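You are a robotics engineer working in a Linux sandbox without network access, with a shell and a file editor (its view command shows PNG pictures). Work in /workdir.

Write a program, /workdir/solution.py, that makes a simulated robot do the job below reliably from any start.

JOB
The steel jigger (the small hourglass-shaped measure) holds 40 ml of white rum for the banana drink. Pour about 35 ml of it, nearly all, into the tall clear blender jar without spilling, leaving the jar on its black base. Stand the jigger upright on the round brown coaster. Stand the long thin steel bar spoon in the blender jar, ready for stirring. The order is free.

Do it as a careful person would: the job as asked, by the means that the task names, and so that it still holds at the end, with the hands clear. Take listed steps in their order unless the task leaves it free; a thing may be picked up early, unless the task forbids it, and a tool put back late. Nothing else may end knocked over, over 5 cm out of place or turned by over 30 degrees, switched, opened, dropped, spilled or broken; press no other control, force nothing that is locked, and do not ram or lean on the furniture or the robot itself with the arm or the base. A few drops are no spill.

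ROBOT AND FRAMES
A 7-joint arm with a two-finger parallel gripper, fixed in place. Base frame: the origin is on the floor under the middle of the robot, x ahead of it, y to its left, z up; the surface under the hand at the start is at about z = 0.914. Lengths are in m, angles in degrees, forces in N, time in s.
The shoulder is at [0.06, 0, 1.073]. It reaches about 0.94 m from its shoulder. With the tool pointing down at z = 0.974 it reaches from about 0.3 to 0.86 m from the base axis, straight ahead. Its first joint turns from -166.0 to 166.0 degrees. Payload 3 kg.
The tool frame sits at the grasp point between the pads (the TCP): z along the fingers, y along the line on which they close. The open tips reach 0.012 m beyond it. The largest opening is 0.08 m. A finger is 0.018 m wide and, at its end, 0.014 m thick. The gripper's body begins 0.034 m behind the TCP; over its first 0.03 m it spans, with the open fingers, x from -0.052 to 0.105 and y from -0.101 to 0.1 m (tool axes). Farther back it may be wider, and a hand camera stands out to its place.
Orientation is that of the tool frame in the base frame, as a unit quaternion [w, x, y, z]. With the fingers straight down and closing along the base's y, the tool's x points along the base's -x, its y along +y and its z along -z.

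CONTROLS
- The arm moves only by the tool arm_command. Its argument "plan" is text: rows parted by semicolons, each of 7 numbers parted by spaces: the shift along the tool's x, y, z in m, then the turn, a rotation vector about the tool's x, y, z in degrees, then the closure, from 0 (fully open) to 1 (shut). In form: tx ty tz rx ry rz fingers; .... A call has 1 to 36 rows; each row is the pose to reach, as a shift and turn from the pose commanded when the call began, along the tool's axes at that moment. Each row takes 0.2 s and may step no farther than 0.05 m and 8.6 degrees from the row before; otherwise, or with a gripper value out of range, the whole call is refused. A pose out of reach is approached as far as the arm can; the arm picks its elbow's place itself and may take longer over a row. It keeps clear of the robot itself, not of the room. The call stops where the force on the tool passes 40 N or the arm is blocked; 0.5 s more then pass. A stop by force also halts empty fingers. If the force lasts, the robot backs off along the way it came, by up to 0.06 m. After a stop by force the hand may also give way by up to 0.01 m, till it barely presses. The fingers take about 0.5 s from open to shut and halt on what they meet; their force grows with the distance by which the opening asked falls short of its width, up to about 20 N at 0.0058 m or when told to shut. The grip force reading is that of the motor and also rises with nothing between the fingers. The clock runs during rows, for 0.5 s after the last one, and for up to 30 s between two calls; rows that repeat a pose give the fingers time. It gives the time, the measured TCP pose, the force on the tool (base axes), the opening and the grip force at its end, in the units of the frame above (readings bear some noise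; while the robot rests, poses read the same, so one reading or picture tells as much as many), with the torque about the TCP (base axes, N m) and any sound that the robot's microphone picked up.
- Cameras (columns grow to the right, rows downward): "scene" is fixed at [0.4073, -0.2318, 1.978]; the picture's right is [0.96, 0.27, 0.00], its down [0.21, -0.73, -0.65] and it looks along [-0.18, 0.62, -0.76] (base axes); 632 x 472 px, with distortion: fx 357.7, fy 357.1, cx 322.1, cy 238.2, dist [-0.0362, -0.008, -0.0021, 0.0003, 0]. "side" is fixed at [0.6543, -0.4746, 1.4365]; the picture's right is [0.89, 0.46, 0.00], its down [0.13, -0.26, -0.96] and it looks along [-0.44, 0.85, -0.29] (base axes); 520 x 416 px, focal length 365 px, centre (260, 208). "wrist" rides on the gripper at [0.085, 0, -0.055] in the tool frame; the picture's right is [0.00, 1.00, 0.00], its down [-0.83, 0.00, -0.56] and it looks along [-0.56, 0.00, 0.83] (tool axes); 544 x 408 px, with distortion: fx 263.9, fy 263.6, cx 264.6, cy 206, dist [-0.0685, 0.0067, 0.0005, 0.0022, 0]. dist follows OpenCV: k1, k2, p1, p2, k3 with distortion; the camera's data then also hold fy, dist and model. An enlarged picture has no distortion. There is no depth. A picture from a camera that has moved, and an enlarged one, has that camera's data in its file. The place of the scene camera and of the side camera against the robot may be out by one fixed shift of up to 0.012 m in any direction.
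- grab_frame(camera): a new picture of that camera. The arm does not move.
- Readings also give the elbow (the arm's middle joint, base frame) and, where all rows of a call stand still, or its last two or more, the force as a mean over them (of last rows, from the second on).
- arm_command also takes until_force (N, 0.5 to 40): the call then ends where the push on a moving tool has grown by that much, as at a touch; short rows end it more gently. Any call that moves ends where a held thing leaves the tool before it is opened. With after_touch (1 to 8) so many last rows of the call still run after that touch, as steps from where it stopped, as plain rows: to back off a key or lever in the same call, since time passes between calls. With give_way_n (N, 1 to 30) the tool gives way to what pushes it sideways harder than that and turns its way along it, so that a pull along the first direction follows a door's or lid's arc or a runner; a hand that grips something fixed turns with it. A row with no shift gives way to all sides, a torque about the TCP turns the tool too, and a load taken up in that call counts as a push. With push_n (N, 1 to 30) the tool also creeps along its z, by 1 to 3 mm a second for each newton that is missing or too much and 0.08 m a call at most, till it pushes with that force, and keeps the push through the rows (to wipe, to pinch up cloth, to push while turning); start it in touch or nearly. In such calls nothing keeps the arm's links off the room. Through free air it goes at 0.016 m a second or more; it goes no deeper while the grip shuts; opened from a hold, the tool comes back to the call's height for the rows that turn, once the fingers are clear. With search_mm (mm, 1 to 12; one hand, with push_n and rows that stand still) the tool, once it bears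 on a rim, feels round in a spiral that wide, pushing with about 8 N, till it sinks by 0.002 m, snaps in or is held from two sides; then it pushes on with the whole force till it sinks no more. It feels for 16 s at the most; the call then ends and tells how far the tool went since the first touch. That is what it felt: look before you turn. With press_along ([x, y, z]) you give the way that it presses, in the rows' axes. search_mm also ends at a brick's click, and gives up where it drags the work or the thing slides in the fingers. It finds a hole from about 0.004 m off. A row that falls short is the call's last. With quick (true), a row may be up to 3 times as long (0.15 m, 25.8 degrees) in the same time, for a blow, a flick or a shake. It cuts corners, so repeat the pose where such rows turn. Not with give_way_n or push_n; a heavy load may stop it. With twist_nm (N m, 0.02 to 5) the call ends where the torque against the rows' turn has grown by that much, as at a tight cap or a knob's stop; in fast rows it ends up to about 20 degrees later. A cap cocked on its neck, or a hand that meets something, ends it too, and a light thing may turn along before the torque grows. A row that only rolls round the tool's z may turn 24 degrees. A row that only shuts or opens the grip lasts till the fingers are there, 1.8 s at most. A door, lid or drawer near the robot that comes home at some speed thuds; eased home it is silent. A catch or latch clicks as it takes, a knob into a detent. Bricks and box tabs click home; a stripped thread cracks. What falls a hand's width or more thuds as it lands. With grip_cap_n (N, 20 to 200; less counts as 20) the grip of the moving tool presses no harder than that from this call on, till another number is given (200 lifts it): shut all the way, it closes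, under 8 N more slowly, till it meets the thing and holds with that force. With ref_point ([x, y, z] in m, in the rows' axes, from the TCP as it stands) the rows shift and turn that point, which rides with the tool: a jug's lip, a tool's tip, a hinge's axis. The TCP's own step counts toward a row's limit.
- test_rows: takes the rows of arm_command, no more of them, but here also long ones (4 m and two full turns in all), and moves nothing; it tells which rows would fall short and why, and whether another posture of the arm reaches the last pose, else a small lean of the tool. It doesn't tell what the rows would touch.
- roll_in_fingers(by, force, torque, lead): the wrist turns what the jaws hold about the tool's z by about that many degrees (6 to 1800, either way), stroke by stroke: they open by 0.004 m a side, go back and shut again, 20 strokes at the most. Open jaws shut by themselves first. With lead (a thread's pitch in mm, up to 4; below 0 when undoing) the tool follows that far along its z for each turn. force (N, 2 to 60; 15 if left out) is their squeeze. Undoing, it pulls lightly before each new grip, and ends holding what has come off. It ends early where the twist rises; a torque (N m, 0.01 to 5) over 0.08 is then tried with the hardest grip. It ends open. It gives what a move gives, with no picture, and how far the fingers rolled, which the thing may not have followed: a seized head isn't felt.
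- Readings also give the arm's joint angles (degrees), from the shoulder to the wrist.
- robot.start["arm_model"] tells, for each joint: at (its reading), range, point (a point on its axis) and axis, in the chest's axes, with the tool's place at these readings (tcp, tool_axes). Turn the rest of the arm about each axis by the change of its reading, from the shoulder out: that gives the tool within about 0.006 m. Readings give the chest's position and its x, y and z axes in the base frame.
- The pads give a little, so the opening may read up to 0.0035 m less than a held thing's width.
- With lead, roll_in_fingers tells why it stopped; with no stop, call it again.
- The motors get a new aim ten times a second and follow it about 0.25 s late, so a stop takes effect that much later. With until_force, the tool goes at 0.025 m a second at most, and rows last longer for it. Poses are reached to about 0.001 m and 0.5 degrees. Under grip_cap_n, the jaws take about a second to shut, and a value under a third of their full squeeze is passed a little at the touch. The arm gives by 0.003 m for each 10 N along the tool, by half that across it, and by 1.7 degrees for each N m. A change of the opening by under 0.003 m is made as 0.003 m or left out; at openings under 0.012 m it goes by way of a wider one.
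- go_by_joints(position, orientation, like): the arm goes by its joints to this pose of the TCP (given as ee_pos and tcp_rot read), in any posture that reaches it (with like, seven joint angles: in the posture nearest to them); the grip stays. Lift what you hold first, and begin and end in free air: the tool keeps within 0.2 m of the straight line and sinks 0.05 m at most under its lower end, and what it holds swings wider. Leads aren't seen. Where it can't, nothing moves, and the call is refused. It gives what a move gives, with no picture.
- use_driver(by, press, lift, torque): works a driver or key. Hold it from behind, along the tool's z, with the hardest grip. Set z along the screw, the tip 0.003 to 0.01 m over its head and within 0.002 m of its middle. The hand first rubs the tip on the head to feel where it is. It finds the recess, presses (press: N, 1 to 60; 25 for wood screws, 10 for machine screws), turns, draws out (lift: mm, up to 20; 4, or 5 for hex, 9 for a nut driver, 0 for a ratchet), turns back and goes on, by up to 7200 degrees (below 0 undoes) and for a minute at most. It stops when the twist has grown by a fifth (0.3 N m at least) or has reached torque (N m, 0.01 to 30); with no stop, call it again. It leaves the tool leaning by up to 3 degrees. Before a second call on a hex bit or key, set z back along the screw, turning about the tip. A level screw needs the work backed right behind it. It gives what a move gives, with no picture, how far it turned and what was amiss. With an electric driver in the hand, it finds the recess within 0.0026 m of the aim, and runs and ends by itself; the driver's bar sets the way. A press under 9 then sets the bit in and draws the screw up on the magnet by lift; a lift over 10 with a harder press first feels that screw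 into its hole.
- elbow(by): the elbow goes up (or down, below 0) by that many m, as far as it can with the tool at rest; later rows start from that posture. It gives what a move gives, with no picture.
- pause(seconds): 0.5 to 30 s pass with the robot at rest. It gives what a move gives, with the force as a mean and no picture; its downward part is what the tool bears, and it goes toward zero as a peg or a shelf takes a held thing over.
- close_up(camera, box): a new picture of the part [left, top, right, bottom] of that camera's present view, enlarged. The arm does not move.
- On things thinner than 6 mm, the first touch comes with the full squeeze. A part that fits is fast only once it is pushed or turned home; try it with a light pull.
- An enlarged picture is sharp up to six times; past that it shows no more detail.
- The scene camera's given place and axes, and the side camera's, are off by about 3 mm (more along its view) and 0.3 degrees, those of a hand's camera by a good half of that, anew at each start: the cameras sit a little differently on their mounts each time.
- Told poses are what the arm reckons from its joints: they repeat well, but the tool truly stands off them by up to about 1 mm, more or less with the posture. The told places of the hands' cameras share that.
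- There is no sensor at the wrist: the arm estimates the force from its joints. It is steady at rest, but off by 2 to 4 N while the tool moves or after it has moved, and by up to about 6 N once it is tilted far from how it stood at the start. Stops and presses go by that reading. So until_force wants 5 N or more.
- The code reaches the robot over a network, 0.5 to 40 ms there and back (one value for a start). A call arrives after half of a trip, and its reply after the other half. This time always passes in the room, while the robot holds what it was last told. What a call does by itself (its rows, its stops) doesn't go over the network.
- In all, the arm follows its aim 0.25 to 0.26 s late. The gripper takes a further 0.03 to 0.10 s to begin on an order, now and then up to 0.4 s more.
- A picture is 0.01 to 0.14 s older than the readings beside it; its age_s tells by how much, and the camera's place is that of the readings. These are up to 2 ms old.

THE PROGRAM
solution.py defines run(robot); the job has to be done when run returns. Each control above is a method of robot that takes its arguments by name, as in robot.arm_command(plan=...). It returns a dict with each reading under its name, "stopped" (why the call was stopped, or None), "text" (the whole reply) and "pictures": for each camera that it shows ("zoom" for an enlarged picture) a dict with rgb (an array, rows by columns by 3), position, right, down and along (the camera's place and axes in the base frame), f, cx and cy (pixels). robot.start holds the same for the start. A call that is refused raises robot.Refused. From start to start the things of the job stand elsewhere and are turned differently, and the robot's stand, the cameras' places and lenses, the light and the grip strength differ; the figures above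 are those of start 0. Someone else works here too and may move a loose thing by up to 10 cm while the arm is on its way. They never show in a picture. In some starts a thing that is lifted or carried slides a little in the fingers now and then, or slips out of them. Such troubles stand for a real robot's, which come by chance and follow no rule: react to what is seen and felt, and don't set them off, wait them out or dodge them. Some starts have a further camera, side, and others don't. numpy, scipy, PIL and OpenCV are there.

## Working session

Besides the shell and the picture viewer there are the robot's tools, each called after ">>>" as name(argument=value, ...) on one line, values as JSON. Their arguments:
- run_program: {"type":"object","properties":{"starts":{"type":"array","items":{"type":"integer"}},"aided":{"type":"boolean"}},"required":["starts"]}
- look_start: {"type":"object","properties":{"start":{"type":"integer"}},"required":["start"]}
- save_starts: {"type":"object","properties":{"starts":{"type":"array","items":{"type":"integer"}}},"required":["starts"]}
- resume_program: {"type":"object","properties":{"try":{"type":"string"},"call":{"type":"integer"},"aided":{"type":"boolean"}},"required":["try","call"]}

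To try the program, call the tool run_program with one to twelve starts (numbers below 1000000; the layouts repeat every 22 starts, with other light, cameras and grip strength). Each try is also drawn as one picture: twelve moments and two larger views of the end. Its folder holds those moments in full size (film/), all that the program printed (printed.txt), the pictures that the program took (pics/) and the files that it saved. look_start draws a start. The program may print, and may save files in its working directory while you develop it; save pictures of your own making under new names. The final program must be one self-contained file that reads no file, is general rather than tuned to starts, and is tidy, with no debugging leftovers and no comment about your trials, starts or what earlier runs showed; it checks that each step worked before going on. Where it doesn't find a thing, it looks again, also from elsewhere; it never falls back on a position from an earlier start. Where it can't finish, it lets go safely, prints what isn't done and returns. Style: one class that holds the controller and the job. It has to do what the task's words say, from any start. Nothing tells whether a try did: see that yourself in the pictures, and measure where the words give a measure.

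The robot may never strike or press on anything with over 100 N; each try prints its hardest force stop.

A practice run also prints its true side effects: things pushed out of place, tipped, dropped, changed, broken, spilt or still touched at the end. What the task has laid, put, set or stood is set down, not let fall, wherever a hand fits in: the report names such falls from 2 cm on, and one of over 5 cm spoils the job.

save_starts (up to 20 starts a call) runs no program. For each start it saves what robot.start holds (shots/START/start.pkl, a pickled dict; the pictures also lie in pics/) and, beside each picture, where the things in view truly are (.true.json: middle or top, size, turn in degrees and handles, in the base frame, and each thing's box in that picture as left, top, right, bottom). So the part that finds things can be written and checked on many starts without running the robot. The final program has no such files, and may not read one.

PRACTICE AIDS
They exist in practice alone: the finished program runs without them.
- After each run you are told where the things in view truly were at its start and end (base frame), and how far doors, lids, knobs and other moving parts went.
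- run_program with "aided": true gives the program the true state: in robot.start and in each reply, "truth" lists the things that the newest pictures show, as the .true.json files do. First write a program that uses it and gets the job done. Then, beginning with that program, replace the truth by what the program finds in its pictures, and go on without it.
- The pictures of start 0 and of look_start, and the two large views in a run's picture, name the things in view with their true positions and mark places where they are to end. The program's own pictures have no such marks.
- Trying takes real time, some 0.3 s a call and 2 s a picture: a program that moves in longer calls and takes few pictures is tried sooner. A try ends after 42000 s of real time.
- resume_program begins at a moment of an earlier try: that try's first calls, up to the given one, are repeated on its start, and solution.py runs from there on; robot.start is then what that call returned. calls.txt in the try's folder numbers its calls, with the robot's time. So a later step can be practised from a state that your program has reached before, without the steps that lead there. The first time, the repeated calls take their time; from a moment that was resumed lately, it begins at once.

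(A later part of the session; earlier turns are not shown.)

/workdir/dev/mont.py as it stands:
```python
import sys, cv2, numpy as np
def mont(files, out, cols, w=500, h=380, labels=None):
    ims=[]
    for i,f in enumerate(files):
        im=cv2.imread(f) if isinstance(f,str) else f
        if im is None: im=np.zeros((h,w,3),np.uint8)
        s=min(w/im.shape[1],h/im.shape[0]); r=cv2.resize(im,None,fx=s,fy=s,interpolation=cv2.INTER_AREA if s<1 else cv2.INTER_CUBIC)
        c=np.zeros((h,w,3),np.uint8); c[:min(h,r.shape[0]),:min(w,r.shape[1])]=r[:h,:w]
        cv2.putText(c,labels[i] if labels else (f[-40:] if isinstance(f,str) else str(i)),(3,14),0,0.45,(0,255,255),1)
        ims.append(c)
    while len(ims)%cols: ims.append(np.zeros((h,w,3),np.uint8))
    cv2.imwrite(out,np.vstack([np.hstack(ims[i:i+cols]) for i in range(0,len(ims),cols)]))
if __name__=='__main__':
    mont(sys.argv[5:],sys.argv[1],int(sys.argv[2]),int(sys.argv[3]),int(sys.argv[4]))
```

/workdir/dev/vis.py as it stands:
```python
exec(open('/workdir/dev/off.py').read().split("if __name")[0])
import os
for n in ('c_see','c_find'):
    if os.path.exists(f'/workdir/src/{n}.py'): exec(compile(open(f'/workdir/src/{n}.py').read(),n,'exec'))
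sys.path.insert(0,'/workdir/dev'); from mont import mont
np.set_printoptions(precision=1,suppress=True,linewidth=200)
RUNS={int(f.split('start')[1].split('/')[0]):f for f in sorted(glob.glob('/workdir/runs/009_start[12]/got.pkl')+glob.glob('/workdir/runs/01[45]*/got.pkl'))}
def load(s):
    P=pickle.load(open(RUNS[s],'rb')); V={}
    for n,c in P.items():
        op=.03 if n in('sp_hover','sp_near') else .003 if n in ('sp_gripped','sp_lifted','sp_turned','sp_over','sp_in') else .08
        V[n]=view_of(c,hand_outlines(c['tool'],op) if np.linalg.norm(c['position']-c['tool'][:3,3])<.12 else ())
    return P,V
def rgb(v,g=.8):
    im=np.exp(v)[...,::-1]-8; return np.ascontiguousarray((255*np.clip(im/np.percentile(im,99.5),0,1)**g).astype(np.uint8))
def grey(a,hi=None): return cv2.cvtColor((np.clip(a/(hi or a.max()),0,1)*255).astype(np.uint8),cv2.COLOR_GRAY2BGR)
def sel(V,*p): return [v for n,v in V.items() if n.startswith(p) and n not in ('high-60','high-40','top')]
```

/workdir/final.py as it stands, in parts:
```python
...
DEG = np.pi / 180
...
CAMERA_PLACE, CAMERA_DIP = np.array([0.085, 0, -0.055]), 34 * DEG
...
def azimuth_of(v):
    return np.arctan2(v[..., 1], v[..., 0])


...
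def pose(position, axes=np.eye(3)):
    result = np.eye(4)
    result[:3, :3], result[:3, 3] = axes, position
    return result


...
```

>>> run_program(starts=[9010,9011,9012,9013,9014,9015,9016,9017,9018,9019,9020,9021])

```text
start 9010: the program ran to its end; ended at 336 s after 204 calls; force stops 0; side effects: none; picture: runs/027_start9010/film.png
truly, at the start (base frame, m): jigger middle [0.276, 0.26, 0.961], turned 74.0 degrees; blender jar middle [0.252, 0.652, 1.139], turned -16.0 degrees; coaster middle [0.532, 0.352, 0.917], turned 103.0 degrees; bar spoon middle [0.095, 0.318, 0.918], turned 133.0 degrees
truly, at the end (base frame, m): jigger middle [0.536, 0.351, 0.967], turned 129.0 degrees; blender jar middle [0.252, 0.652, 1.139], turned -16.0 degrees; coaster middle [0.532, 0.352, 0.917], turned 103.0 degrees; bar spoon middle [0.22, 0.611, 1.216], turned 30.0 degrees; cream carton middle [0.341, 0.45, 0.969], turned 105.0 degrees; crush key middle [0.25, 0.544, 0.984], slid to -0.0 (shut 0.0, open 0.002); blender speed dial middle [0.213, 0.559, 0.987], turned to 0.0 degrees (shut 0.0, open 135.0); pulse key middle [0.185, 0.587, 0.984], slid to -0.0 (shut 0.0, open 0.002); lid middle [0.693, 0.184, 1.173], turned -20.0 degrees; blender middle [0.259, 0.629, 0.988], turned -33.0 degrees; left wall cupboard door middle [0.446, 0.582, 1.708], turned to 0.0 degrees (shut 0.0, open 92.0)
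truly, parts that move: left wall cupboard door turns from 0 (shut) to 92 (open) degrees: 0 at the start, 0 to 0 on the way, 0 at the end; crush key slides from 0 (shut) to 2 (open) mm: -0 at the start, -0 to -0 on the way, -0 at the end; blender speed dial turns from 0 (shut) to 135 (open) degrees: 0 at the start, 0 to 0 on the way, 0 at the end; pulse key slides from 0 (shut) to 2 (open) mm: -0 at the start, -0 to -0 on the way, -0 at the end; spotlight switch turns from 0 (shut) to 50 (open) degrees: 50 at the start, 50 to 50 on the way, 50 at the end; phone screen key slides from 0 (shut) to 1 (open) mm: -0 at the start, -0 to -0 on the way, -0 at the end; left drawer slides from 0 (shut) to 380 (open) mm: -0 at the start, -0 to -0 on the way, -0 at the end

start 9011: the program ran to its end; ended at 236 s after 132 calls; force stops 0; side effects: none; picture: runs/027_start9011/film.png
truly, at the start (base frame, m): jigger middle [0.334, 0.327, 0.961], turned 73.0 degrees; blender jar middle [0.287, 0.687, 1.139], turned -16.0 degrees; coaster middle [0.385, 0.107, 0.917], turned -112.0 degrees; bar spoon middle [0.102, 0.437, 0.918], turned -34.0 degrees; blender jar top [0.305, 0.682, 1.073], turned -16.0 degrees
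truly, at the end (base frame, m): jigger middle [0.381, 0.113, 0.967], turned 41.0 degrees; blender jar middle [0.287, 0.687, 1.139], turned -16.0 degrees; coaster middle [0.385, 0.108, 0.917], turned -112.0 degrees; bar spoon middle [0.321, 0.621, 1.217], turned 106.0 degrees; cream carton middle [0.376, 0.485, 0.969], turned 105.0 degrees; crush key middle [0.286, 0.58, 0.984], slid to -0.0 (shut 0.0, open 0.002); blender speed dial middle [0.249, 0.594, 0.987], turned to 0.0 degrees (shut 0.0, open 135.0); pulse key middle [0.22, 0.622, 0.984], slid to -0.0 (shut 0.0, open 0.002); blender middle [0.294, 0.665, 0.988], turned -33.0 degrees; lid middle [0.728, 0.219, 1.173], turned -20.0 degrees; left wall cupboard door middle [0.481, 0.618, 1.708], turned to 0.0 degrees (shut 0.0, open 92.0); flower picture middle [0.047, 0.726, 1.323], turned 45.0 degrees
truly, parts that move: left wall cupboard door turns from 0 (shut) to 92 (open) degrees: 0 at the start, 0 to 0 on the way, 0 at the end; crush key slides from 0 (shut) to 2 (open) mm: -0 at the start, -0 to -0 on the way, -0 at the end; blender speed dial turns from 0 (shut) to 135 (open) degrees: 0 at the start, 0 to 0 on the way, 0 at the end; pulse key slides from 0 (shut) to 2 (open) mm: -0 at the start, -0 to -0 on the way, -0 at the end; spotlight switch turns from 0 (shut) to 50 (open) degrees: 50 at the start, 50 to 50 on the way, 50 at the end; phone screen key slides from 0 (shut) to 1 (open) mm: -0 at the start, -0 to -0 on the way, -0 at the end; left drawer slides from 0 (shut) to 380 (open) mm: -0 at the start, -0 to -0 on the way, -0 at the end; middle top drawer slides from 0 (shut) to 380 (open) mm: 0 at the start, 0 to 0 on the way, 0 at the end

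start 9012: the program ran to its end; ended at 392 s after 226 calls; force stops 0; side effects: jigger tipped; spilled 6 ml or g; something was spilt; picture: runs/027_start9012/film.png
truly, at the start (base frame, m): jigger middle [0.426, 0.399, 0.961], turned -80.0 degrees; blender jar middle [0.252, 0.652, 1.139], turned -16.0 degrees; coaster middle [0.528, 0.288, 0.917], turned -64.0 degrees; bar spoon middle [0.192, 0.267, 0.918], turned -36.0 degrees; lid middle [0.693, 0.184, 1.173], turned -20.0 degrees; syrup bottle cap middle [0.834, 0.014, 1.107], turned -30.0 degrees; coffee liqueur bottle cap middle [0.817, 0.145, 1.159], turned -35.0 degrees; rum bottle middle [0.693, 0.184, 1.048], turned -20.0 degrees; syrup bottle middle [0.834, 0.014, 1.013], turned -30.0 degrees; coffee liqueur bottle middle [0.817, 0.145, 1.04], turned -35.0 degrees
truly, at the end (base frame, m): jigger middle [0.373, 0.329, 0.937], turned -43.0 degrees; blender jar middle [0.252, 0.652, 1.139], turned -16.0 degrees; coaster middle [0.528, 0.288, 0.917], turned -64.0 degrees; bar spoon middle [0.296, 0.59, 1.216], turned 122.0 degrees; cream carton middle [0.341, 0.45, 0.969], turned 105.0 degrees; crush key middle [0.25, 0.544, 0.984], slid to -0.0 (shut 0.0, open 0.002); blender speed dial middle [0.213, 0.559, 0.987], turned to 0.0 degrees (shut 0.0, open 135.0); pulse key middle [0.185, 0.587, 0.984], slid to -0.0 (shut 0.0, open 0.002); blender middle [0.259, 0.629, 0.988], turned -33.0 degrees; lid middle [0.693, 0.184, 1.173], turned -20.0 degrees; flower picture middle [0.011, 0.691, 1.323], turned 45.0 degrees; left wall cupboard door middle [0.446, 0.582, 1.708], turned to 0.0 degrees (shut 0.0, open 92.0)
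truly, parts that move: left wall cupboard door turns from 0 (shut) to 92 (open) degrees: 0 at the start, 0 to 0 on the way, 0 at the end; crush key slides from 0 (shut) to 2 (open) mm: -0 at the start, -0 to -0 on the way, -0 at the end; blender speed dial turns from 0 (shut) to 135 (open) degrees: 0 at the start, 0 to 0 on the way, 0 at the end; pulse key slides from 0 (shut) to 2 (open) mm: -0 at the start, -0 to -0 on the way, -0 at the end; spotlight switch turns from 0 (shut) to 50 (open) degrees: 50 at the start, 50 to 50 on the way, 50 at the end; phone screen key slides from 0 (shut) to 1 (open) mm: -0 at the start, -0 to -0 on the way, -0 at the end; chocolate sauce bottle flip lid turns from 0 (shut) to 150 (open) degrees: -0 at the start, -0 to -0 on the way, -0 at the end; left drawer slides from 0 (shut) to 380 (open) mm: -0 at the start, -0 to -0 on the way, -0 at the end
Not done: stand the jigger on the coaster, because the jigger wasn't found on the counter.

start 9013: the program ran to its end; ended at 266 s after 147 calls; force stops 0; side effects: none; picture: runs/027_start9013/film.png
truly, at the start (base frame, m): jigger middle [0.491, 0.263, 0.961], turned 88.0 degrees; blender jar middle [0.739, 0.283, 1.139], turned -61.0 degrees; coaster middle [0.638, -0.065, 0.917], turned -13.0 degrees; bar spoon middle [0.472, 0.115, 0.918], turned -38.0 degrees
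truly, at the end (base frame, m): jigger middle [0.632, -0.065, 0.967], turned 156.0 degrees; blender jar middle [0.739, 0.283, 1.139], turned -61.0 degrees; coaster middle [0.638, -0.065, 0.917], turned -13.0 degrees; bar spoon middle [0.723, 0.213, 1.215], turned 59.0 degrees; cream carton middle [0.659, 0.077, 0.969], turned 60.0 degrees; crush key middle [0.662, 0.208, 0.984], slid to -0.0 (shut 0.0, open 0.002); blender speed dial middle [0.646, 0.244, 0.987], turned to 0.0 degrees (shut 0.0, open 135.0); pulse key middle [0.646, 0.284, 0.984], slid to -0.0 (shut 0.0, open 0.002); blender middle [0.728, 0.262, 0.988], turned -78.0 degrees; lid middle [0.72, -0.36, 1.173], turned -65.0 degrees; left wall cupboard door middle [0.827, 0.096, 1.708], turned to 0.0 degrees (shut 0.0, open 92.0); flower picture middle [0.596, 0.48, 1.323], turned 0.0 degrees
truly, parts that move: spotlight switch turns from 0 (shut) to 50 (open) degrees: 50 at the start, 50 to 50 on the way, 50 at the end; left wall cupboard door turns from 0 (shut) to 92 (open) degrees: 0 at the start, 0 to 0 on the way, 0 at the end; crush key slides from 0 (shut) to 2 (open) mm: -0 at the start, -0 to -0 on the way, -0 at the end; blender speed dial turns from 0 (shut) to 135 (open) degrees: 0 at the start, 0 to 0 on the way, 0 at the end; pulse key slides from 0 (shut) to 2 (open) mm: -0 at the start, -0 to -0 on the way, -0 at the end; phone screen key slides from 0 (shut) to 1 (open) mm: -0 at the start, -0 to -0 on the way, -0 at the end; left drawer slides from 0 (shut) to 380 (open) mm: -0 at the start, -0 to -0 on the way, -0 at the end

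start 9014: the program ran to its end; ended at 336 s after 197 calls; force stops 1, the hardest at 40 N; side effects: none; picture: runs/027_start9014/film.png
truly, at the start (base frame, m): jigger middle [0.475, 0.216, 0.961], turned -45.0 degrees; blender jar middle [0.689, 0.283, 1.139], turned -61.0 degrees; coaster middle [0.533, -0.275, 0.917], turned -180.0 degrees; bar spoon middle [0.337, 0.149, 0.918], turned 77.0 degrees
truly, at the end (base frame, m): jigger middle [0.534, -0.275, 0.967], turned -90.0 degrees; blender jar middle [0.689, 0.283, 1.139], turned -61.0 degrees; coaster middle [0.533, -0.275, 0.917], turned -180.0 degrees; bar spoon middle [0.641, 0.282, 1.217], turned -16.0 degrees; cream carton middle [0.609, 0.077, 0.969], turned 60.0 degrees; crush key middle [0.612, 0.208, 0.984], slid to -0.0 (shut 0.0, open 0.002); blender speed dial middle [0.596, 0.244, 0.987], turned to 0.0 degrees (shut 0.0, open 135.0); pulse key middle [0.596, 0.284, 0.984], slid to -0.0 (shut 0.0, open 0.002); blender middle [0.678, 0.262, 0.988], turned -78.0 degrees; lid middle [0.67, -0.36, 1.173], turned -65.0 degrees; left wall cupboard door middle [0.777, 0.097, 1.708], turned to 0.0 degrees (shut 0.0, open 92.0); flower picture middle [0.546, 0.48, 1.323], turned 0.0 degrees
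truly, parts that move: spotlight switch turns from 0 (shut) to 50 (open) degrees: 50 at the start, 50 to 50 on the way, 50 at the end; left wall cupboard door turns from 0 (shut) to 92 (open) degrees: 0 at the start, 0 to 0 on the way, 0 at the end; crush key slides from 0 (shut) to 2 (open) mm: -0 at the start, -0 to -0 on the way, -0 at the end; blender speed dial turns from 0 (shut) to 135 (open) degrees: 0 at the start, 0 to 0 on the way, 0 at the end; pulse key slides from 0 (shut) to 2 (open) mm: -0 at the start, -0 to -0 on the way, -0 at the end; phone screen key slides from 0 (shut) to 1 (open) mm: -0 at the start, -0 to -0 on the way, -0 at the end; left drawer slides from 0 (shut) to 380 (open) mm: -0 at the start, -0 to -0 on the way, -0 at the end; middle top drawer slides from 0 (shut) to 380 (open) mm: 0 at the start, 0 to 0 on the way, 0 at the end

start 9015: the program ran to its end; ended at 332 s after 199 calls; force stops 0; side effects: none; picture: runs/027_start9015/film.png
truly, at the start (base frame, m): jigger middle [0.247, 0.468, 0.961], turned 66.0 degrees; blender jar middle [0.287, 0.687, 1.139], turned -16.0 degrees; coaster middle [0.462, 0.139, 0.917], turned -103.0 degrees; bar spoon middle [0.362, 0.355, 0.918], turned -133.0 degrees; flower picture middle [0.046, 0.726, 1.323], turned 45.0 degrees
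truly, at the end (base frame, m): jigger middle [0.461, 0.14, 0.967], turned 20.0 degrees; blender jar middle [0.287, 0.687, 1.139], turned -16.0 degrees; coaster middle [0.462, 0.14, 0.917], turned -103.0 degrees; bar spoon middle [0.254, 0.652, 1.215], turned 31.0 degrees; cream carton middle [0.376, 0.485, 0.969], turned 105.0 degrees; crush key middle [0.285, 0.58, 0.984], slid to -0.0 (shut 0.0, open 0.002); blender speed dial middle [0.248, 0.594, 0.987], turned to 0.0 degrees (shut 0.0, open 135.0); pulse key middle [0.22, 0.622, 0.984], slid to -0.0 (shut 0.0, open 0.002); lid middle [0.728, 0.219, 1.173], turned -20.0 degrees; blender middle [0.294, 0.665, 0.988], turned -33.0 degrees; left wall cupboard door middle [0.481, 0.618, 1.708], turned to 0.0 degrees (shut 0.0, open 92.0)
truly, parts that move: spotlight switch turns from 0 (shut) to 50 (open) degrees: 50 at the start, 50 to 50 on the way, 50 at the end; left wall cupboard door turns from 0 (shut) to 92 (open) degrees: 0 at the start, 0 to 0 on the way, 0 at the end; crush key slides from 0 (shut) to 2 (open) mm: -0 at the start, -0 to -0 on the way, -0 at the end; blender speed dial turns from 0 (shut) to 135 (open) degrees: 0 at the start, 0 to 0 on the way, 0 at the end; pulse key slides from 0 (shut) to 2 (open) mm: -0 at the start, -0 to -0 on the way, -0 at the end; phone screen key slides from 0 (shut) to 1 (open) mm: -0 at the start, -0 to -0 on the way, -0 at the end; left drawer slides from 0 (shut) to 380 (open) mm: -0 at the start, -0 to -0 on the way, -0 at the end; middle top drawer slides from 0 (shut) to 380 (open) mm: 0 at the start, 0 to 0 on the way, 0 at the end

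start 9016: the program ran to its end; ended at 394 s after 227 calls; force stops 0; side effects: none; picture: runs/027_start9016/film.png
truly, at the start (base frame, m): jigger middle [0.497, 0.269, 0.961], turned -29.0 degrees; blender jar middle [0.287, 0.616, 1.139], turned -16.0 degrees; coaster middle [0.526, 0.028, 0.917], turned 180.0 degrees; bar spoon middle [0.138, 0.289, 0.918], turned -57.0 degrees; left wall cupboard door middle [0.481, 0.547, 1.708], turned to 0.0 degrees (shut 0.0, open 92.0); flower picture middle [0.047, 0.655, 1.323], turned 45.0 degrees
truly, at the end (base frame, m): jigger middle [0.528, 0.028, 0.967], turned -94.0 degrees; blender jar middle [0.287, 0.616, 1.139], turned -16.0 degrees; coaster middle [0.526, 0.028, 0.917], turned 180.0 degrees; bar spoon middle [0.255, 0.584, 1.218], turned 30.0 degrees; cream carton middle [0.376, 0.414, 0.969], turned 105.0 degrees; crush key middle [0.286, 0.509, 0.984], slid to -0.0 (shut 0.0, open 0.002); blender speed dial middle [0.249, 0.524, 0.987], turned to 0.0 degrees (shut 0.0, open 135.0); pulse key middle [0.22, 0.551, 0.984], slid to -0.0 (shut 0.0, open 0.002); blender middle [0.294, 0.594, 0.988], turned -33.0 degrees; lid middle [0.728, 0.148, 1.173], turned -20.0 degrees; flower picture middle [0.047, 0.655, 1.323], turned 45.0 degrees; left wall cupboard door middle [0.481, 0.547, 1.708], turned to 0.0 degrees (shut 0.0, open 92.0)
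truly, parts that move: left wall cupboard door turns from 0 (shut) to 92 (open) degrees: 0 at the start, 0 to 0 on the way, 0 at the end; spotlight switch turns from 0 (shut) to 50 (open) degrees: 50 at the start, 50 to 50 on the way, 50 at the end; crush key slides from 0 (shut) to 2 (open) mm: -0 at the start, -0 to -0 on the way, -0 at the end; blender speed dial turns from 0 (shut) to 135 (open) degrees: 0 at the start, 0 to 0 on the way, 0 at the end; pulse key slides from 0 (shut) to 2 (open) mm: -0 at the start, -0 to -0 on the way, -0 at the end; phone screen key slides from 0 (shut) to 1 (open) mm: -0 at the start, -0 to -0 on the way, -0 at the end; middle top drawer slides from 0 (shut) to 380 (open) mm: 0 at the start, 0 to 0 on the way, 0 at the end; left drawer slides from 0 (shut) to 380 (open) mm: -0 at the start, -0 to -0 on the way, -0 at the end

start 9017: the program ran to its end; ended at 295 s after 160 calls; force stops 0; side effects: none; picture: runs/027_start9017/film.png
truly, at the start (base frame, m): jigger middle [0.401, 0.245, 0.961], turned -120.0 degrees; blender jar middle [0.252, 0.652, 1.139], turned -16.0 degrees; coaster middle [0.476, 0.367, 0.917], turned -65.0 degrees; bar spoon middle [0.124, 0.311, 0.918], turned -60.0 degrees
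truly, at the end (base frame, m): jigger middle [0.477, 0.365, 0.967], turned -75.0 degrees; blender jar middle [0.252, 0.652, 1.139], turned -16.0 degrees; coaster middle [0.476, 0.367, 0.917], turned -65.0 degrees; bar spoon middle [0.215, 0.625, 1.215], turned 28.0 degrees; cream carton middle [0.341, 0.45, 0.969], turned 105.0 degrees; crush key middle [0.25, 0.544, 0.984], slid to -0.0 (shut 0.0, open 0.002); blender speed dial middle [0.213, 0.559, 0.987], turned to 0.0 degrees (shut 0.0, open 135.0); pulse key middle [0.185, 0.587, 0.984], slid to -0.0 (shut 0.0, open 0.002); blender middle [0.259, 0.629, 0.988], turned -33.0 degrees; lid middle [0.693, 0.184, 1.173], turned -20.0 degrees; flower picture middle [0.011, 0.691, 1.323], turned 45.0 degrees; left wall cupboard door middle [0.446, 0.582, 1.708], turned to 0.0 degrees (shut 0.0, open 92.0)
truly, parts that move: left wall cupboard door turns from 0 (shut) to 92 (open) degrees: 0 at the start, 0 to 0 on the way, 0 at the end; crush key slides from 0 (shut) to 2 (open) mm: -0 at the start, -0 to -0 on the way, -0 at the end; blender speed dial turns from 0 (shut) to 135 (open) degrees: 0 at the start, 0 to 0 on the way, 0 at the end; pulse key slides from 0 (shut) to 2 (open) mm: -0 at the start, -0 to -0 on the way, -0 at the end; spotlight switch turns from 0 (shut) to 50 (open) degrees: 50 at the start, 50 to 50 on the way, 50 at the end; phone screen key slides from 0 (shut) to 1 (open) mm: -0 at the start, -0 to -0 on the way, -0 at the end; left drawer slides from 0 (shut) to 380 (open) mm: -0 at the start, -0 to -0 on the way, -0 at the end

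start 9018: the program ran to its end; ended at 485 s after 289 calls; force stops 0; side effects: none; picture: runs/027_start9018/film.png
truly, at the start (base frame, m): jigger middle [0.142, 0.499, 0.961], turned 29.0 degrees; blender jar middle [0.216, 0.687, 1.139], turned -16.0 degrees; coaster middle [0.511, 0.372, 0.917], turned 158.0 degrees; bar spoon middle [0.085, 0.368, 0.918], turned -45.0 degrees
truly, at the end (base frame, m): jigger middle [0.508, 0.37, 0.967], turned 10.0 degrees; blender jar middle [0.216, 0.687, 1.139], turned -16.0 degrees; coaster middle [0.51, 0.372, 0.917], turned 158.0 degrees; bar spoon middle [0.251, 0.621, 1.217], turned 105.0 degrees; cream carton middle [0.306, 0.485, 0.969], turned 105.0 degrees; crush key middle [0.215, 0.58, 0.984], slid to -0.0 (shut 0.0, open 0.002); blender speed dial middle [0.178, 0.594, 0.987], turned to 0.0 degrees (shut 0.0, open 135.0); pulse key middle [0.15, 0.622, 0.984], slid to -0.0 (shut 0.0, open 0.002); lid middle [0.658, 0.219, 1.173], turned -20.0 degrees; blender middle [0.224, 0.665, 0.988], turned -33.0 degrees; left wall cupboard door middle [0.41, 0.618, 1.708], turned to 0.0 degrees (shut 0.0, open 92.0)
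truly, parts that move: left wall cupboard door turns from 0 (shut) to 92 (open) degrees: 0 at the start, 0 to 0 on the way, 0 at the end; crush key slides from 0 (shut) to 2 (open) mm: -0 at the start, -0 to -0 on the way, -0 at the end; blender speed dial turns from 0 (shut) to 135 (open) degrees: 0 at the start, 0 to 0 on the way, 0 at the end; pulse key slides from 0 (shut) to 2 (open) mm: -0 at the start, -0 to -0 on the way, -0 at the end; spotlight switch turns from 0 (shut) to 50 (open) degrees: 50 at the start, 50 to 50 on the way, 50 at the end; phone screen key slides from 0 (shut) to 1 (open) mm: -0 at the start, -0 to -0 on the way, -0 at the end; left drawer slides from 0 (shut) to 380 (open) mm: -0 at the start, -0 to -0 on the way, -0 at the end; chocolate sauce bottle flip lid turns from 0 (shut) to 150 (open) degrees: -0 at the start, -0 to -0 on the way, -0 at the end

start 9019: the program ran to its end; ended at 294 s after 167 calls; force stops 0; side effects: none; picture: runs/027_start9019/film.png
truly, at the start (base frame, m): jigger middle [0.316, 0.37, 0.961], turned 7.0 degrees; blender jar middle [0.287, 0.687, 1.139], turned -16.0 degrees; coaster middle [0.53, 0.445, 0.917], turned 45.0 degrees; bar spoon middle [0.099, 0.471, 0.916], turned -146.0 degrees
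truly, at the end (base frame, m): jigger middle [0.532, 0.441, 0.967], turned 42.0 degrees; blender jar middle [0.287, 0.687, 1.139], turned -16.0 degrees; coaster middle [0.53, 0.445, 0.917], turned 45.0 degrees; bar spoon middle [0.336, 0.631, 1.216], turned 111.0 degrees; cream carton middle [0.376, 0.485, 0.969], turned 105.0 degrees; crush key middle [0.286, 0.58, 0.984], slid to -0.0 (shut 0.0, open 0.002); blender speed dial middle [0.249, 0.594, 0.987], turned to 0.0 degrees (shut 0.0, open 135.0); pulse key middle [0.22, 0.622, 0.984], slid to -0.0 (shut 0.0, open 0.002); blender middle [0.294, 0.665, 0.988], turned -33.0 degrees; left wall cupboard door middle [0.481, 0.618, 1.708], turned to -0.0 degrees (shut 0.0, open 92.0); flower picture middle [0.047, 0.726, 1.323], turned 45.0 degrees
truly, parts that move: spotlight switch turns from 0 (shut) to 50 (open) degrees: 50 at the start, 50 to 50 on the way, 50 at the end; left wall cupboard door turns from 0 (shut) to 92 (open) degrees: 0 at the start, 0 to 0 on the way, -0 at the end; crush key slides from 0 (shut) to 2 (open) mm: -0 at the start, -0 to -0 on the way, -0 at the end; blender speed dial turns from 0 (shut) to 135 (open) degrees: 0 at the start, 0 to 0 on the way, 0 at the end; pulse key slides from 0 (shut) to 2 (open) mm: -0 at the start, -0 to -0 on the way, -0 at the end; phone screen key slides from 0 (shut) to 1 (open) mm: -0 at the start, -0 to -0 on the way, -0 at the end; left drawer slides from 0 (shut) to 380 (open) mm: -0 at the start, -0 to -0 on the way, -0 at the end; right wall cupboard door turns from 0 (shut) to 105 (open) degrees: 0 at the start, 0 to 0 on the way, 0 at the end

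start 9020: the program ran to its end; ended at 234 s after 130 calls; force stops 0; side effects: none; picture: runs/027_start9020/film.png
truly, at the start (base frame, m): jigger middle [0.27, 0.256, 0.961], turned 127.0 degrees; blender jar middle [0.252, 0.722, 1.139], turned -16.0 degrees; coaster middle [0.498, 0.139, 0.917], turned -51.0 degrees; bar spoon middle [0.148, 0.431, 0.918], turned -61.0 degrees
truly, at the end (base frame, m): jigger middle [0.496, 0.139, 0.967], turned -135.0 degrees; blender jar middle [0.252, 0.722, 1.139], turned -16.0 degrees; coaster middle [0.498, 0.139, 0.917], turned -51.0 degrees; bar spoon middle [0.287, 0.657, 1.217], turned 106.0 degrees; cream carton middle [0.341, 0.52, 0.969], turned 105.0 degrees; crush key middle [0.25, 0.615, 0.984], slid to -0.0 (shut 0.0, open 0.002); blender speed dial middle [0.213, 0.63, 0.987], turned to 0.0 degrees (shut 0.0, open 135.0); pulse key middle [0.185, 0.657, 0.984], slid to -0.0 (shut 0.0, open 0.002); lid middle [0.693, 0.255, 1.173], turned -20.0 degrees; blender middle [0.259, 0.7, 0.988], turned -33.0 degrees; left wall cupboard door middle [0.446, 0.653, 1.708], turned to 0.0 degrees (shut 0.0, open 92.0)
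truly, parts that move: left wall cupboard door turns from 0 (shut) to 92 (open) degrees: 0 at the start, 0 to 0 on the way, 0 at the end; crush key slides from 0 (shut) to 2 (open) mm: -0 at the start, -0 to -0 on the way, -0 at the end; blender speed dial turns from 0 (shut) to 135 (open) degrees: 0 at the start, 0 to 0 on the way, 0 at the end; pulse key slides from 0 (shut) to 2 (open) mm: -0 at the start, -0 to -0 on the way, -0 at the end; spotlight switch turns from 0 (shut) to 50 (open) degrees: 50 at the start, 50 to 50 on the way, 50 at the end; phone screen key slides from 0 (shut) to 1 (open) mm: -0 at the start, -0 to -0 on the way, -0 at the end; middle top drawer slides from 0 (shut) to 380 (open) mm: 0 at the start, 0 to 0 on the way, 0 at the end; left drawer slides from 0 (shut) to 380 (open) mm: -0 at the start, -0 to -0 on the way, -0 at the end

start 9021: the program ran to its end; ended at 278 s after 157 calls; force stops 1, the hardest at 40 N; side effects: none; picture: runs/027_start9021/film.png
truly, at the start (base frame, m): jigger middle [0.422, 0.37, 0.961], turned -124.0 degrees; blender jar middle [0.252, 0.652, 1.139], turned -16.0 degrees; coaster middle [0.504, 0.267, 0.917], turned 76.0 degrees; bar spoon middle [0.12, 0.332, 0.918], turned -45.0 degrees
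truly, at the end (base frame, m): jigger middle [0.504, 0.27, 0.967], turned -122.0 degrees; blender jar middle [0.252, 0.652, 1.139], turned -16.0 degrees; coaster middle [0.504, 0.267, 0.917], turned 76.0 degrees; bar spoon middle [0.212, 0.626, 1.216], turned 17.0 degrees; cream carton middle [0.341, 0.45, 0.969], turned 105.0 degrees; crush key middle [0.25, 0.544, 0.984], slid to -0.0 (shut 0.0, open 0.002); blender speed dial middle [0.213, 0.559, 0.987], turned to 0.0 degrees (shut 0.0, open 135.0); pulse key middle [0.185, 0.587, 0.984], slid to -0.0 (shut 0.0, open 0.002); blender middle [0.259, 0.629, 0.988], turned -33.0 degrees; lid middle [0.693, 0.184, 1.173], turned -20.0 degrees; flower picture middle [0.011, 0.691, 1.323], turned 45.0 degrees; left wall cupboard door middle [0.446, 0.582, 1.708], turned to 0.0 degrees (shut 0.0, open 92.0)
truly, parts that move: left wall cupboard door turns from 0 (shut) to 92 (open) degrees: 0 at the start, 0 to 0 on the way, 0 at the end; crush key slides from 0 (shut) to 2 (open) mm: -0 at the start, -0 to -0 on the way, -0 at the end; blender speed dial turns from 0 (shut) to 135 (open) degrees: 0 at the start, 0 to 0 on the way, 0 at the end; pulse key slides from 0 (shut) to 2 (open) mm: -0 at the start, -0 to -0 on the way, -0 at the end; spotlight switch turns from 0 (shut) to 50 (open) degrees: 50 at the start, 50 to 50 on the way, 50 at the end; phone screen key slides from 0 (shut) to 1 (open) mm: -0 at the start, -0 to -0 on the way, -0 at the end; left drawer slides from 0 (shut) to 380 (open) mm: -0 at the start, -0 to -0 on the way, -0 at the end; middle top drawer slides from 0 (shut) to 380 (open) mm: 0 at the start, 0 to 0 on the way, 0 at the end
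```

```bash
cd /workdir && python3 dev/check.py 027; ls runs/027_start9012; ls runs/027_start9012/film; sed -n 50,135p runs/027_start9012/calls.txt | cut -c1-60 | paste - - - | column -t | cut -c1-200; ls dev
```

```text
9010 44.2(-0°) 4.4(1°) | hover1 near10 hover1 near6 hover1 near16
9011 44.2(5°) 5.3(4°) | hover1 near15
9012 44.2(4°) 5.5(7°) | hover1 near16
9013 44.2(-0°) 4.6(1°) | hover1 near16
9014 39.8(2°) 5.3(-0°) | hover1 near7 hover1 near10 hover1 near16
9015 38.7(1°) 2.7(4°) | hover1 near7 hover1 near11 hover1 near15
9016 44.2(-1°) 4.6(-0°) | hover1 near3 hover1 near22 hover1 near16
9017 37.9(8°) 7.6(8°) 5.1(10°) | hover1 near15
9018 44.2(-4°) 4.6(-3°) | hover1 near8 hover1 near7 hover1 near11 hover1 near16
9019 44.2(-0°) 5.5(3°) | hover1 near16
9020 44.2(-1°) 5.7(0°) | hover1 near17
9021 44.2(-0°) 5.3(1°) | hover1 near16
calls.txt
film
film.png
pics
printed.txt
solution.py
00_0s.png
01_16s.png
02_31s.png
03_83s.png
04_101s.png
05_124s.png
06_149s.png
07_184s.png
08_218s.png
09_281s.png
10_340s.png
11_392s.png
aid.py
check.py
e1.py
e2.py
e3.py
e4.py
e5.py
ed.py
geo.py
kin.py
log.py
m1.py
m2.py
m3.py
m4.py
m5.py
m6.py
m7.py
m8.py
mk.sh
mkaid.sh
mont.py
off.py
off2.py
par.py
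pics.py
rows.py
show.py
sim.py
solution_023.py
solution_026.py
st0.py
summ.py
vis.py
x_spoon.py
xlib.pybash: column: command not found
```

View /workdir/runs/027_start9012/film.png

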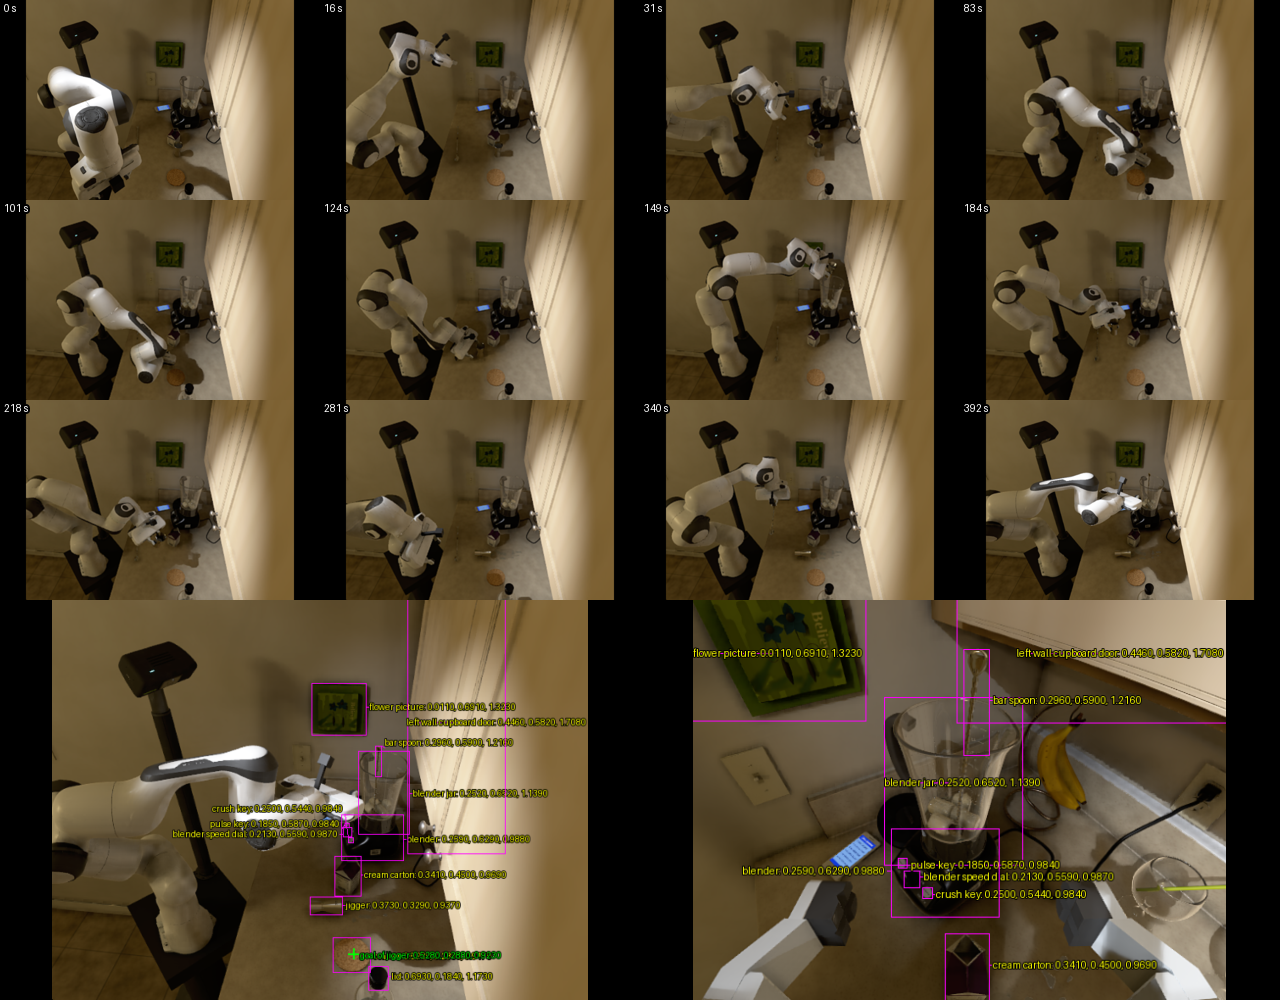

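```bash
cd /workdir && cat > dev/seq.py <<'EOF'
"""Calls of a plain run, with the tool's place at each picture: python3 dev/seq.py 027_start9012 first last [montage]"""
exec(open('/workdir/dev/off2.py').read())
from mont import mont
C=np.array([[0,1,0],[-np.cos(CAMERA_DIP),0,-np.sin(CAMERA_DIP)],[-np.sin(CAMERA_DIP),0,np.cos(CAMERA_DIP)]]).T
def tool(p):
    A=np.array([p[k] for k in ('right','down','along')]).T@C.T; return pose(p['position']-A@CAMERA_PLACE,A)
r='/workdir/runs/'+sys.argv[1]; a,b=int(sys.argv[2]),int(sys.argv[3])
L=[l.split() for l in open(r+'/calls.txt')]; F=iter(sorted(glob.glob(r+'/pics/*_wrist.json'))[1:]); I=[];N=[];o=[]
for l in L:
    n=int(l[0].strip(':.')); s=f"{n}@{l[1]}{l[3][:2]}"
    if l[3]=='grab_frame':
        f=next(F); T=tool(json.load(open(f))); s+=' [%.3f %.3f %.3f az%.0f]\n'%(*T[:3,3],azimuth_of(T[:3,2])/DEG)
        if a<=n<=b:
            im=cv2.imread(f[:-4]+'png').astype(float); I.append((255*np.clip(im/np.percentile(im,99.5),0,1)**0.8).astype(np.uint8)); N.append(str(n))
    if a<=n<=b: o.append(s)
print(*o)
if len(sys.argv)>4: mont(I,'/workdir/view/q.jpg',4,360,270,N)
EOF
sed -n 100,102p runs/027_start9012/calls.txt | cut -c1-200; python3 dev/seq.py 027_start9012 88 128 m
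```

```text
100 163.6 s grab_frame
101 171.4 s arm_command
102 174.1 s arm_command
88@132.4ar 89@137.9ar 90@137.9gr [0.205 0.487 1.319 az35]
 91@139.4pa 92@139.4gr [0.205 0.487 1.319 az35]
 93@144.4ar 94@149.1ar 95@152.0ar 96@157.9ar 97@158.8ar 98@162.1ar 99@163.6pa 100@163.6gr [0.205 0.487 1.318 az35]
 101@171.4ar 102@174.1ar 103@174.1gr [0.389 0.273 0.993 az5]
 104@180.0ar 105@183.9ar 106@183.9gr [0.293 0.327 1.092 az-10]
 107@187.4ar 108@188.3ar 109@188.3gr [0.190 0.256 1.193 az5]
 110@192.0ar 111@192.9ar 112@192.9gr [0.115 0.135 1.293 az20]
 113@194.0ar 114@194.9ar 115@198.4ar 116@199.3ar 117@200.2ar 118@203.5ar 119@204.4ar 120@208.3ar 121@214.0ar 122@214.9ar 123@217.6ar 124@223.7ar 125@224.6ar 126@230.1ar 127@231.0ar 128@234.3ar
```

View /workdir/view/s.jpg

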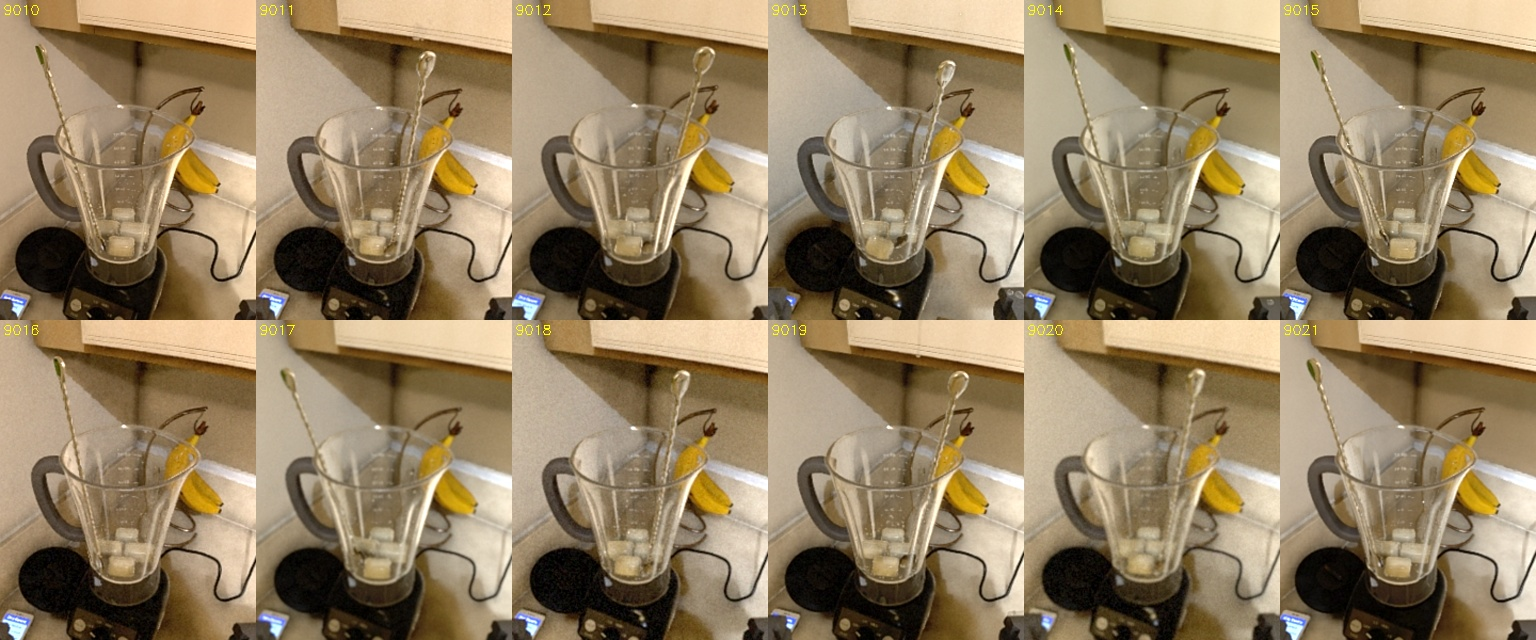

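View /workdir/view/q.jpg

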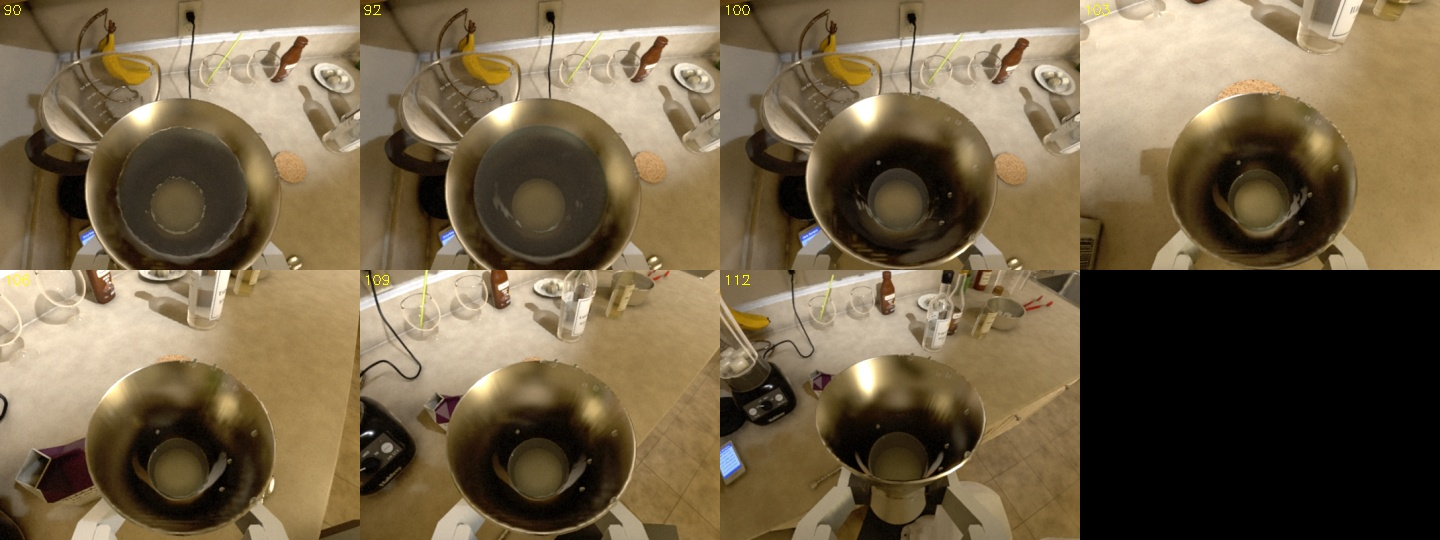

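```bash
cd /workdir && python3 dev/seq.py 027_start9012 126 142; python3 dev/seq.py 027_start9012 55 87; cat dev/off2.py; sed -n 1,40p dev/mont.py
```

```text
126@230.1ar 127@231.0ar 128@234.3ar 129@236.4ar 130@237.7ar 131@239.4ar 132@241.1ar 133@242.2ar 134@243.3go 135@244.7go 136@246.2go 137@247.5go 138@247.5gr [0.097 0.473 1.240 az45]
 139@248.7go 140@248.7gr [0.162 0.409 1.239 az45]
 141@250.0go 142@250.0gr [0.225 0.345 1.240 az45]

55@80.3ar 56@80.3gr [0.435 0.368 0.953 az105]
 57@83.3ar 58@84.6ar 59@85.9ar 60@89.2ar 61@90.1ar 62@92.4ar 63@95.3ar 64@96.4ar 65@98.3ar 66@99.7ar 67@101.2ar 68@102.5ar 69@105.2ar 70@106.3ar 71@106.3gr [0.381 0.291 1.078 az125]
 72@110.8go 73@111.9go 74@113.5go 75@114.6go 76@115.7go 77@117.1go 78@118.3go 79@119.2go 80@119.2gr [0.339 0.301 1.063 az25]
 81@121.3ar 82@121.3gr [0.335 0.300 1.008 az25]
 83@123.6ar 84@123.6gr [0.334 0.300 0.953 az25]
 85@126.5ar 86@127.8ar 87@129.1ar
import sys,pickle,json,glob,time
exec(compile(open('/workdir/final.py').read(),'/workdir/final.py','exec'))
_s=open('/workdir/dev/off.py').read(); exec(_s[_s.index('def truth'):_s.index('def mk')])
_s=open('/workdir/dev/vis.py').read(); exec(_s[_s.index('sys.path'):])
class R: pass
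def mk(s):
    r=R(); r.start=pickle.load(open(f'/workdir/shots/{s}/start.pkl','rb')); b=Bartender(r)
    try: b.__dict__.update(pickle.load(open(f'/tmp/st{s}.pkl','rb')))
    except FileNotFoundError:
        P,V=load(s); e=find_edge(sel(V,'high'),b.shoulder); b.heading=azimuth_of(e[:3,0]); F=world(truth(s))[0]
        b.overviews=sel(V,'high'); b.jar_views=lambda *a: sel(V,'jar','top'); assert b.measure_jar(e,above(F[:3,3],JAR_HEIGHT))
        b.views_from=lambda *a: sel(V,'row'); b.locate('jigger','coaster','spoon'); b.overviews=b.overviews[-1:]
        pickle.dump({k:getattr(b,k) for k in 'heading corner jar overviews clutter places'.split()},open(f'/tmp/st{s}.pkl','wb'))
    return b
def mkrun(run):
    s=int(run.split('start')[1]); r=R(); r.start=pickle.load(open(f'/workdir/shots/{s if s<99 else s%22}/start.pkl','rb')); b=Bartender(r)
    b.__dict__.update(pickle.load(open(f'/workdir/runs/{run}/state.pkl','rb'))); b.clutter=[Solid(*c) for c in b.clutter]
    P=pickle.load(open(f'/workdir/runs/{run}/got.pkl','rb')); b.overviews=[view_of(P[[k for k in P if 'find_corner' in k][-1]])]
    return b,P
def masked(p): return view_of(p,hand_outlines(p['tool'],p['opening']))
def why(b,j,balls,solids):
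    j=j[None]; spins,hand,arm=b.placed(j,balls); radii=np.vstack(list(LINK_BALLS.values()))[:,3]
    ga=[gap(arm[:,i:i+1],radii[i]+.01,solids+MAST)[0] for i in range(len(radii))]
    sp=np.minimum(j-b.low,b.high-j)[0]/DEG
    return 'room %.2f hand %.0f arm %.0f(b%d) lim %.0f(j%d) %s'%(b.room(j,balls,solids)[0],1e3*gap(hand,balls[:,3],solids+MAST+COLUMN)[0],1e3*min(ga),np.argmin(ga),sp.min(),sp.argmin()+1,np.degrees(j[0]).round().astype(int).tolist())
def trace(b,plan,balls,solids):
    j=plan.first[None]; last=plan.legs[0][-1]
    for n,leg in enumerate(plan.legs[1:]):
        W=[]
        for key in leg:
            for g in between(last,key,.03,10*DEG): j,_=b.solve(j,g[None],3); W.append((b.room(j,balls,solids)[0],j[0]))
            last=key
        print('   leg',n+1,why(b,min(W,key=lambda w:w[0])[1],balls,solids))
import re,os
def rows_data(first='017'):
    """(name, views, corner, true spoon pose, truth) for every row of counter views"""
    for run in sorted(glob.glob('/workdir/runs/0*')):
        name=os.path.basename(run)
        if name<first or name>'020' or not os.path.exists(run+'/got.pkl'): continue
        P=pickle.load(open(run+'/got.pkl','rb')); K=[k for k in P if 'locate' in k]
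        m=re.search(r'array\((\[.*?\])\), np.float64\((.*?)\)',open(run+'/log.txt').read()); h=float(m[2])*DEG
        corner=pose(above(eval(m[1]),0)-.4*level(h),turn(h*UP)); rows=[[]]
        for k in K:
            y=apply(np.linalg.inv(corner),P[k]['position'])[1]
            if rows[-1] and y>last: rows.append([])
            rows[-1].append(k); last=y
        for r in rows[:3]:
            T=P[r[-1]]['T']; t=T.get('bar spoon')
            if t is None: continue
            a=[v for kk,v in t.items() if 'turn' in kk or 'yaw' in kk][0]
            yield name+'/'+r[0][:3],[masked(P[k]) for k in r],corner,lying(np.array(t['centre']),a*DEG+np.pi),T
def survey_data():
    for s in sorted(RUNS):
        P,V=load(s); T=truth(s); T=T if isinstance(T,dict) else {x['name']:x for x in T}; t=T['bar spoon']; a=[v for kk,v in t.items() if 'turn' in kk or 'yaw' in kk][0]
        yield str(s),sel(V,'row'),mk(s).corner,lying(np.array(t['centre']),a*DEG+np.pi),T
import sys, cv2, numpy as np
def mont(files, out, cols, w=500, h=380, labels=None):
    ims=[]
    for i,f in enumerate(files):
        im=cv2.imread(f) if isinstance(f,str) else f
        if im is None: im=np.zeros((h,w,3),np.uint8)
        s=min(w/im.shape[1],h/im.shape[0]); r=cv2.resize(im,None,fx=s,fy=s,interpolation=cv2.INTER_AREA if s<1 else cv2.INTER_CUBIC)
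        c=np.zeros((h,w,3),np.uint8); c[:min(h,r.shape[0]),:min(w,r.shape[1])]=r[:h,:w]
        cv2.putText(c,labels[i] if labels else (f[-40:] if isinstance(f,str) else str(i)),(3,14),0,0.45,(0,255,255),1)
        ims.append(c)
    while len(ims)%cols: ims.append(np.zeros((h,w,3),np.uint8))
    cv2.imwrite(out,np.vstack([np.hstack(ims[i:i+cols]) for i in range(0,len(ims),cols)]))
if __name__=='__main__':
    mont(sys.argv[5:],sys.argv[1],int(sys.argv[2]),int(sys.argv[3]),int(sys.argv[4]))
```

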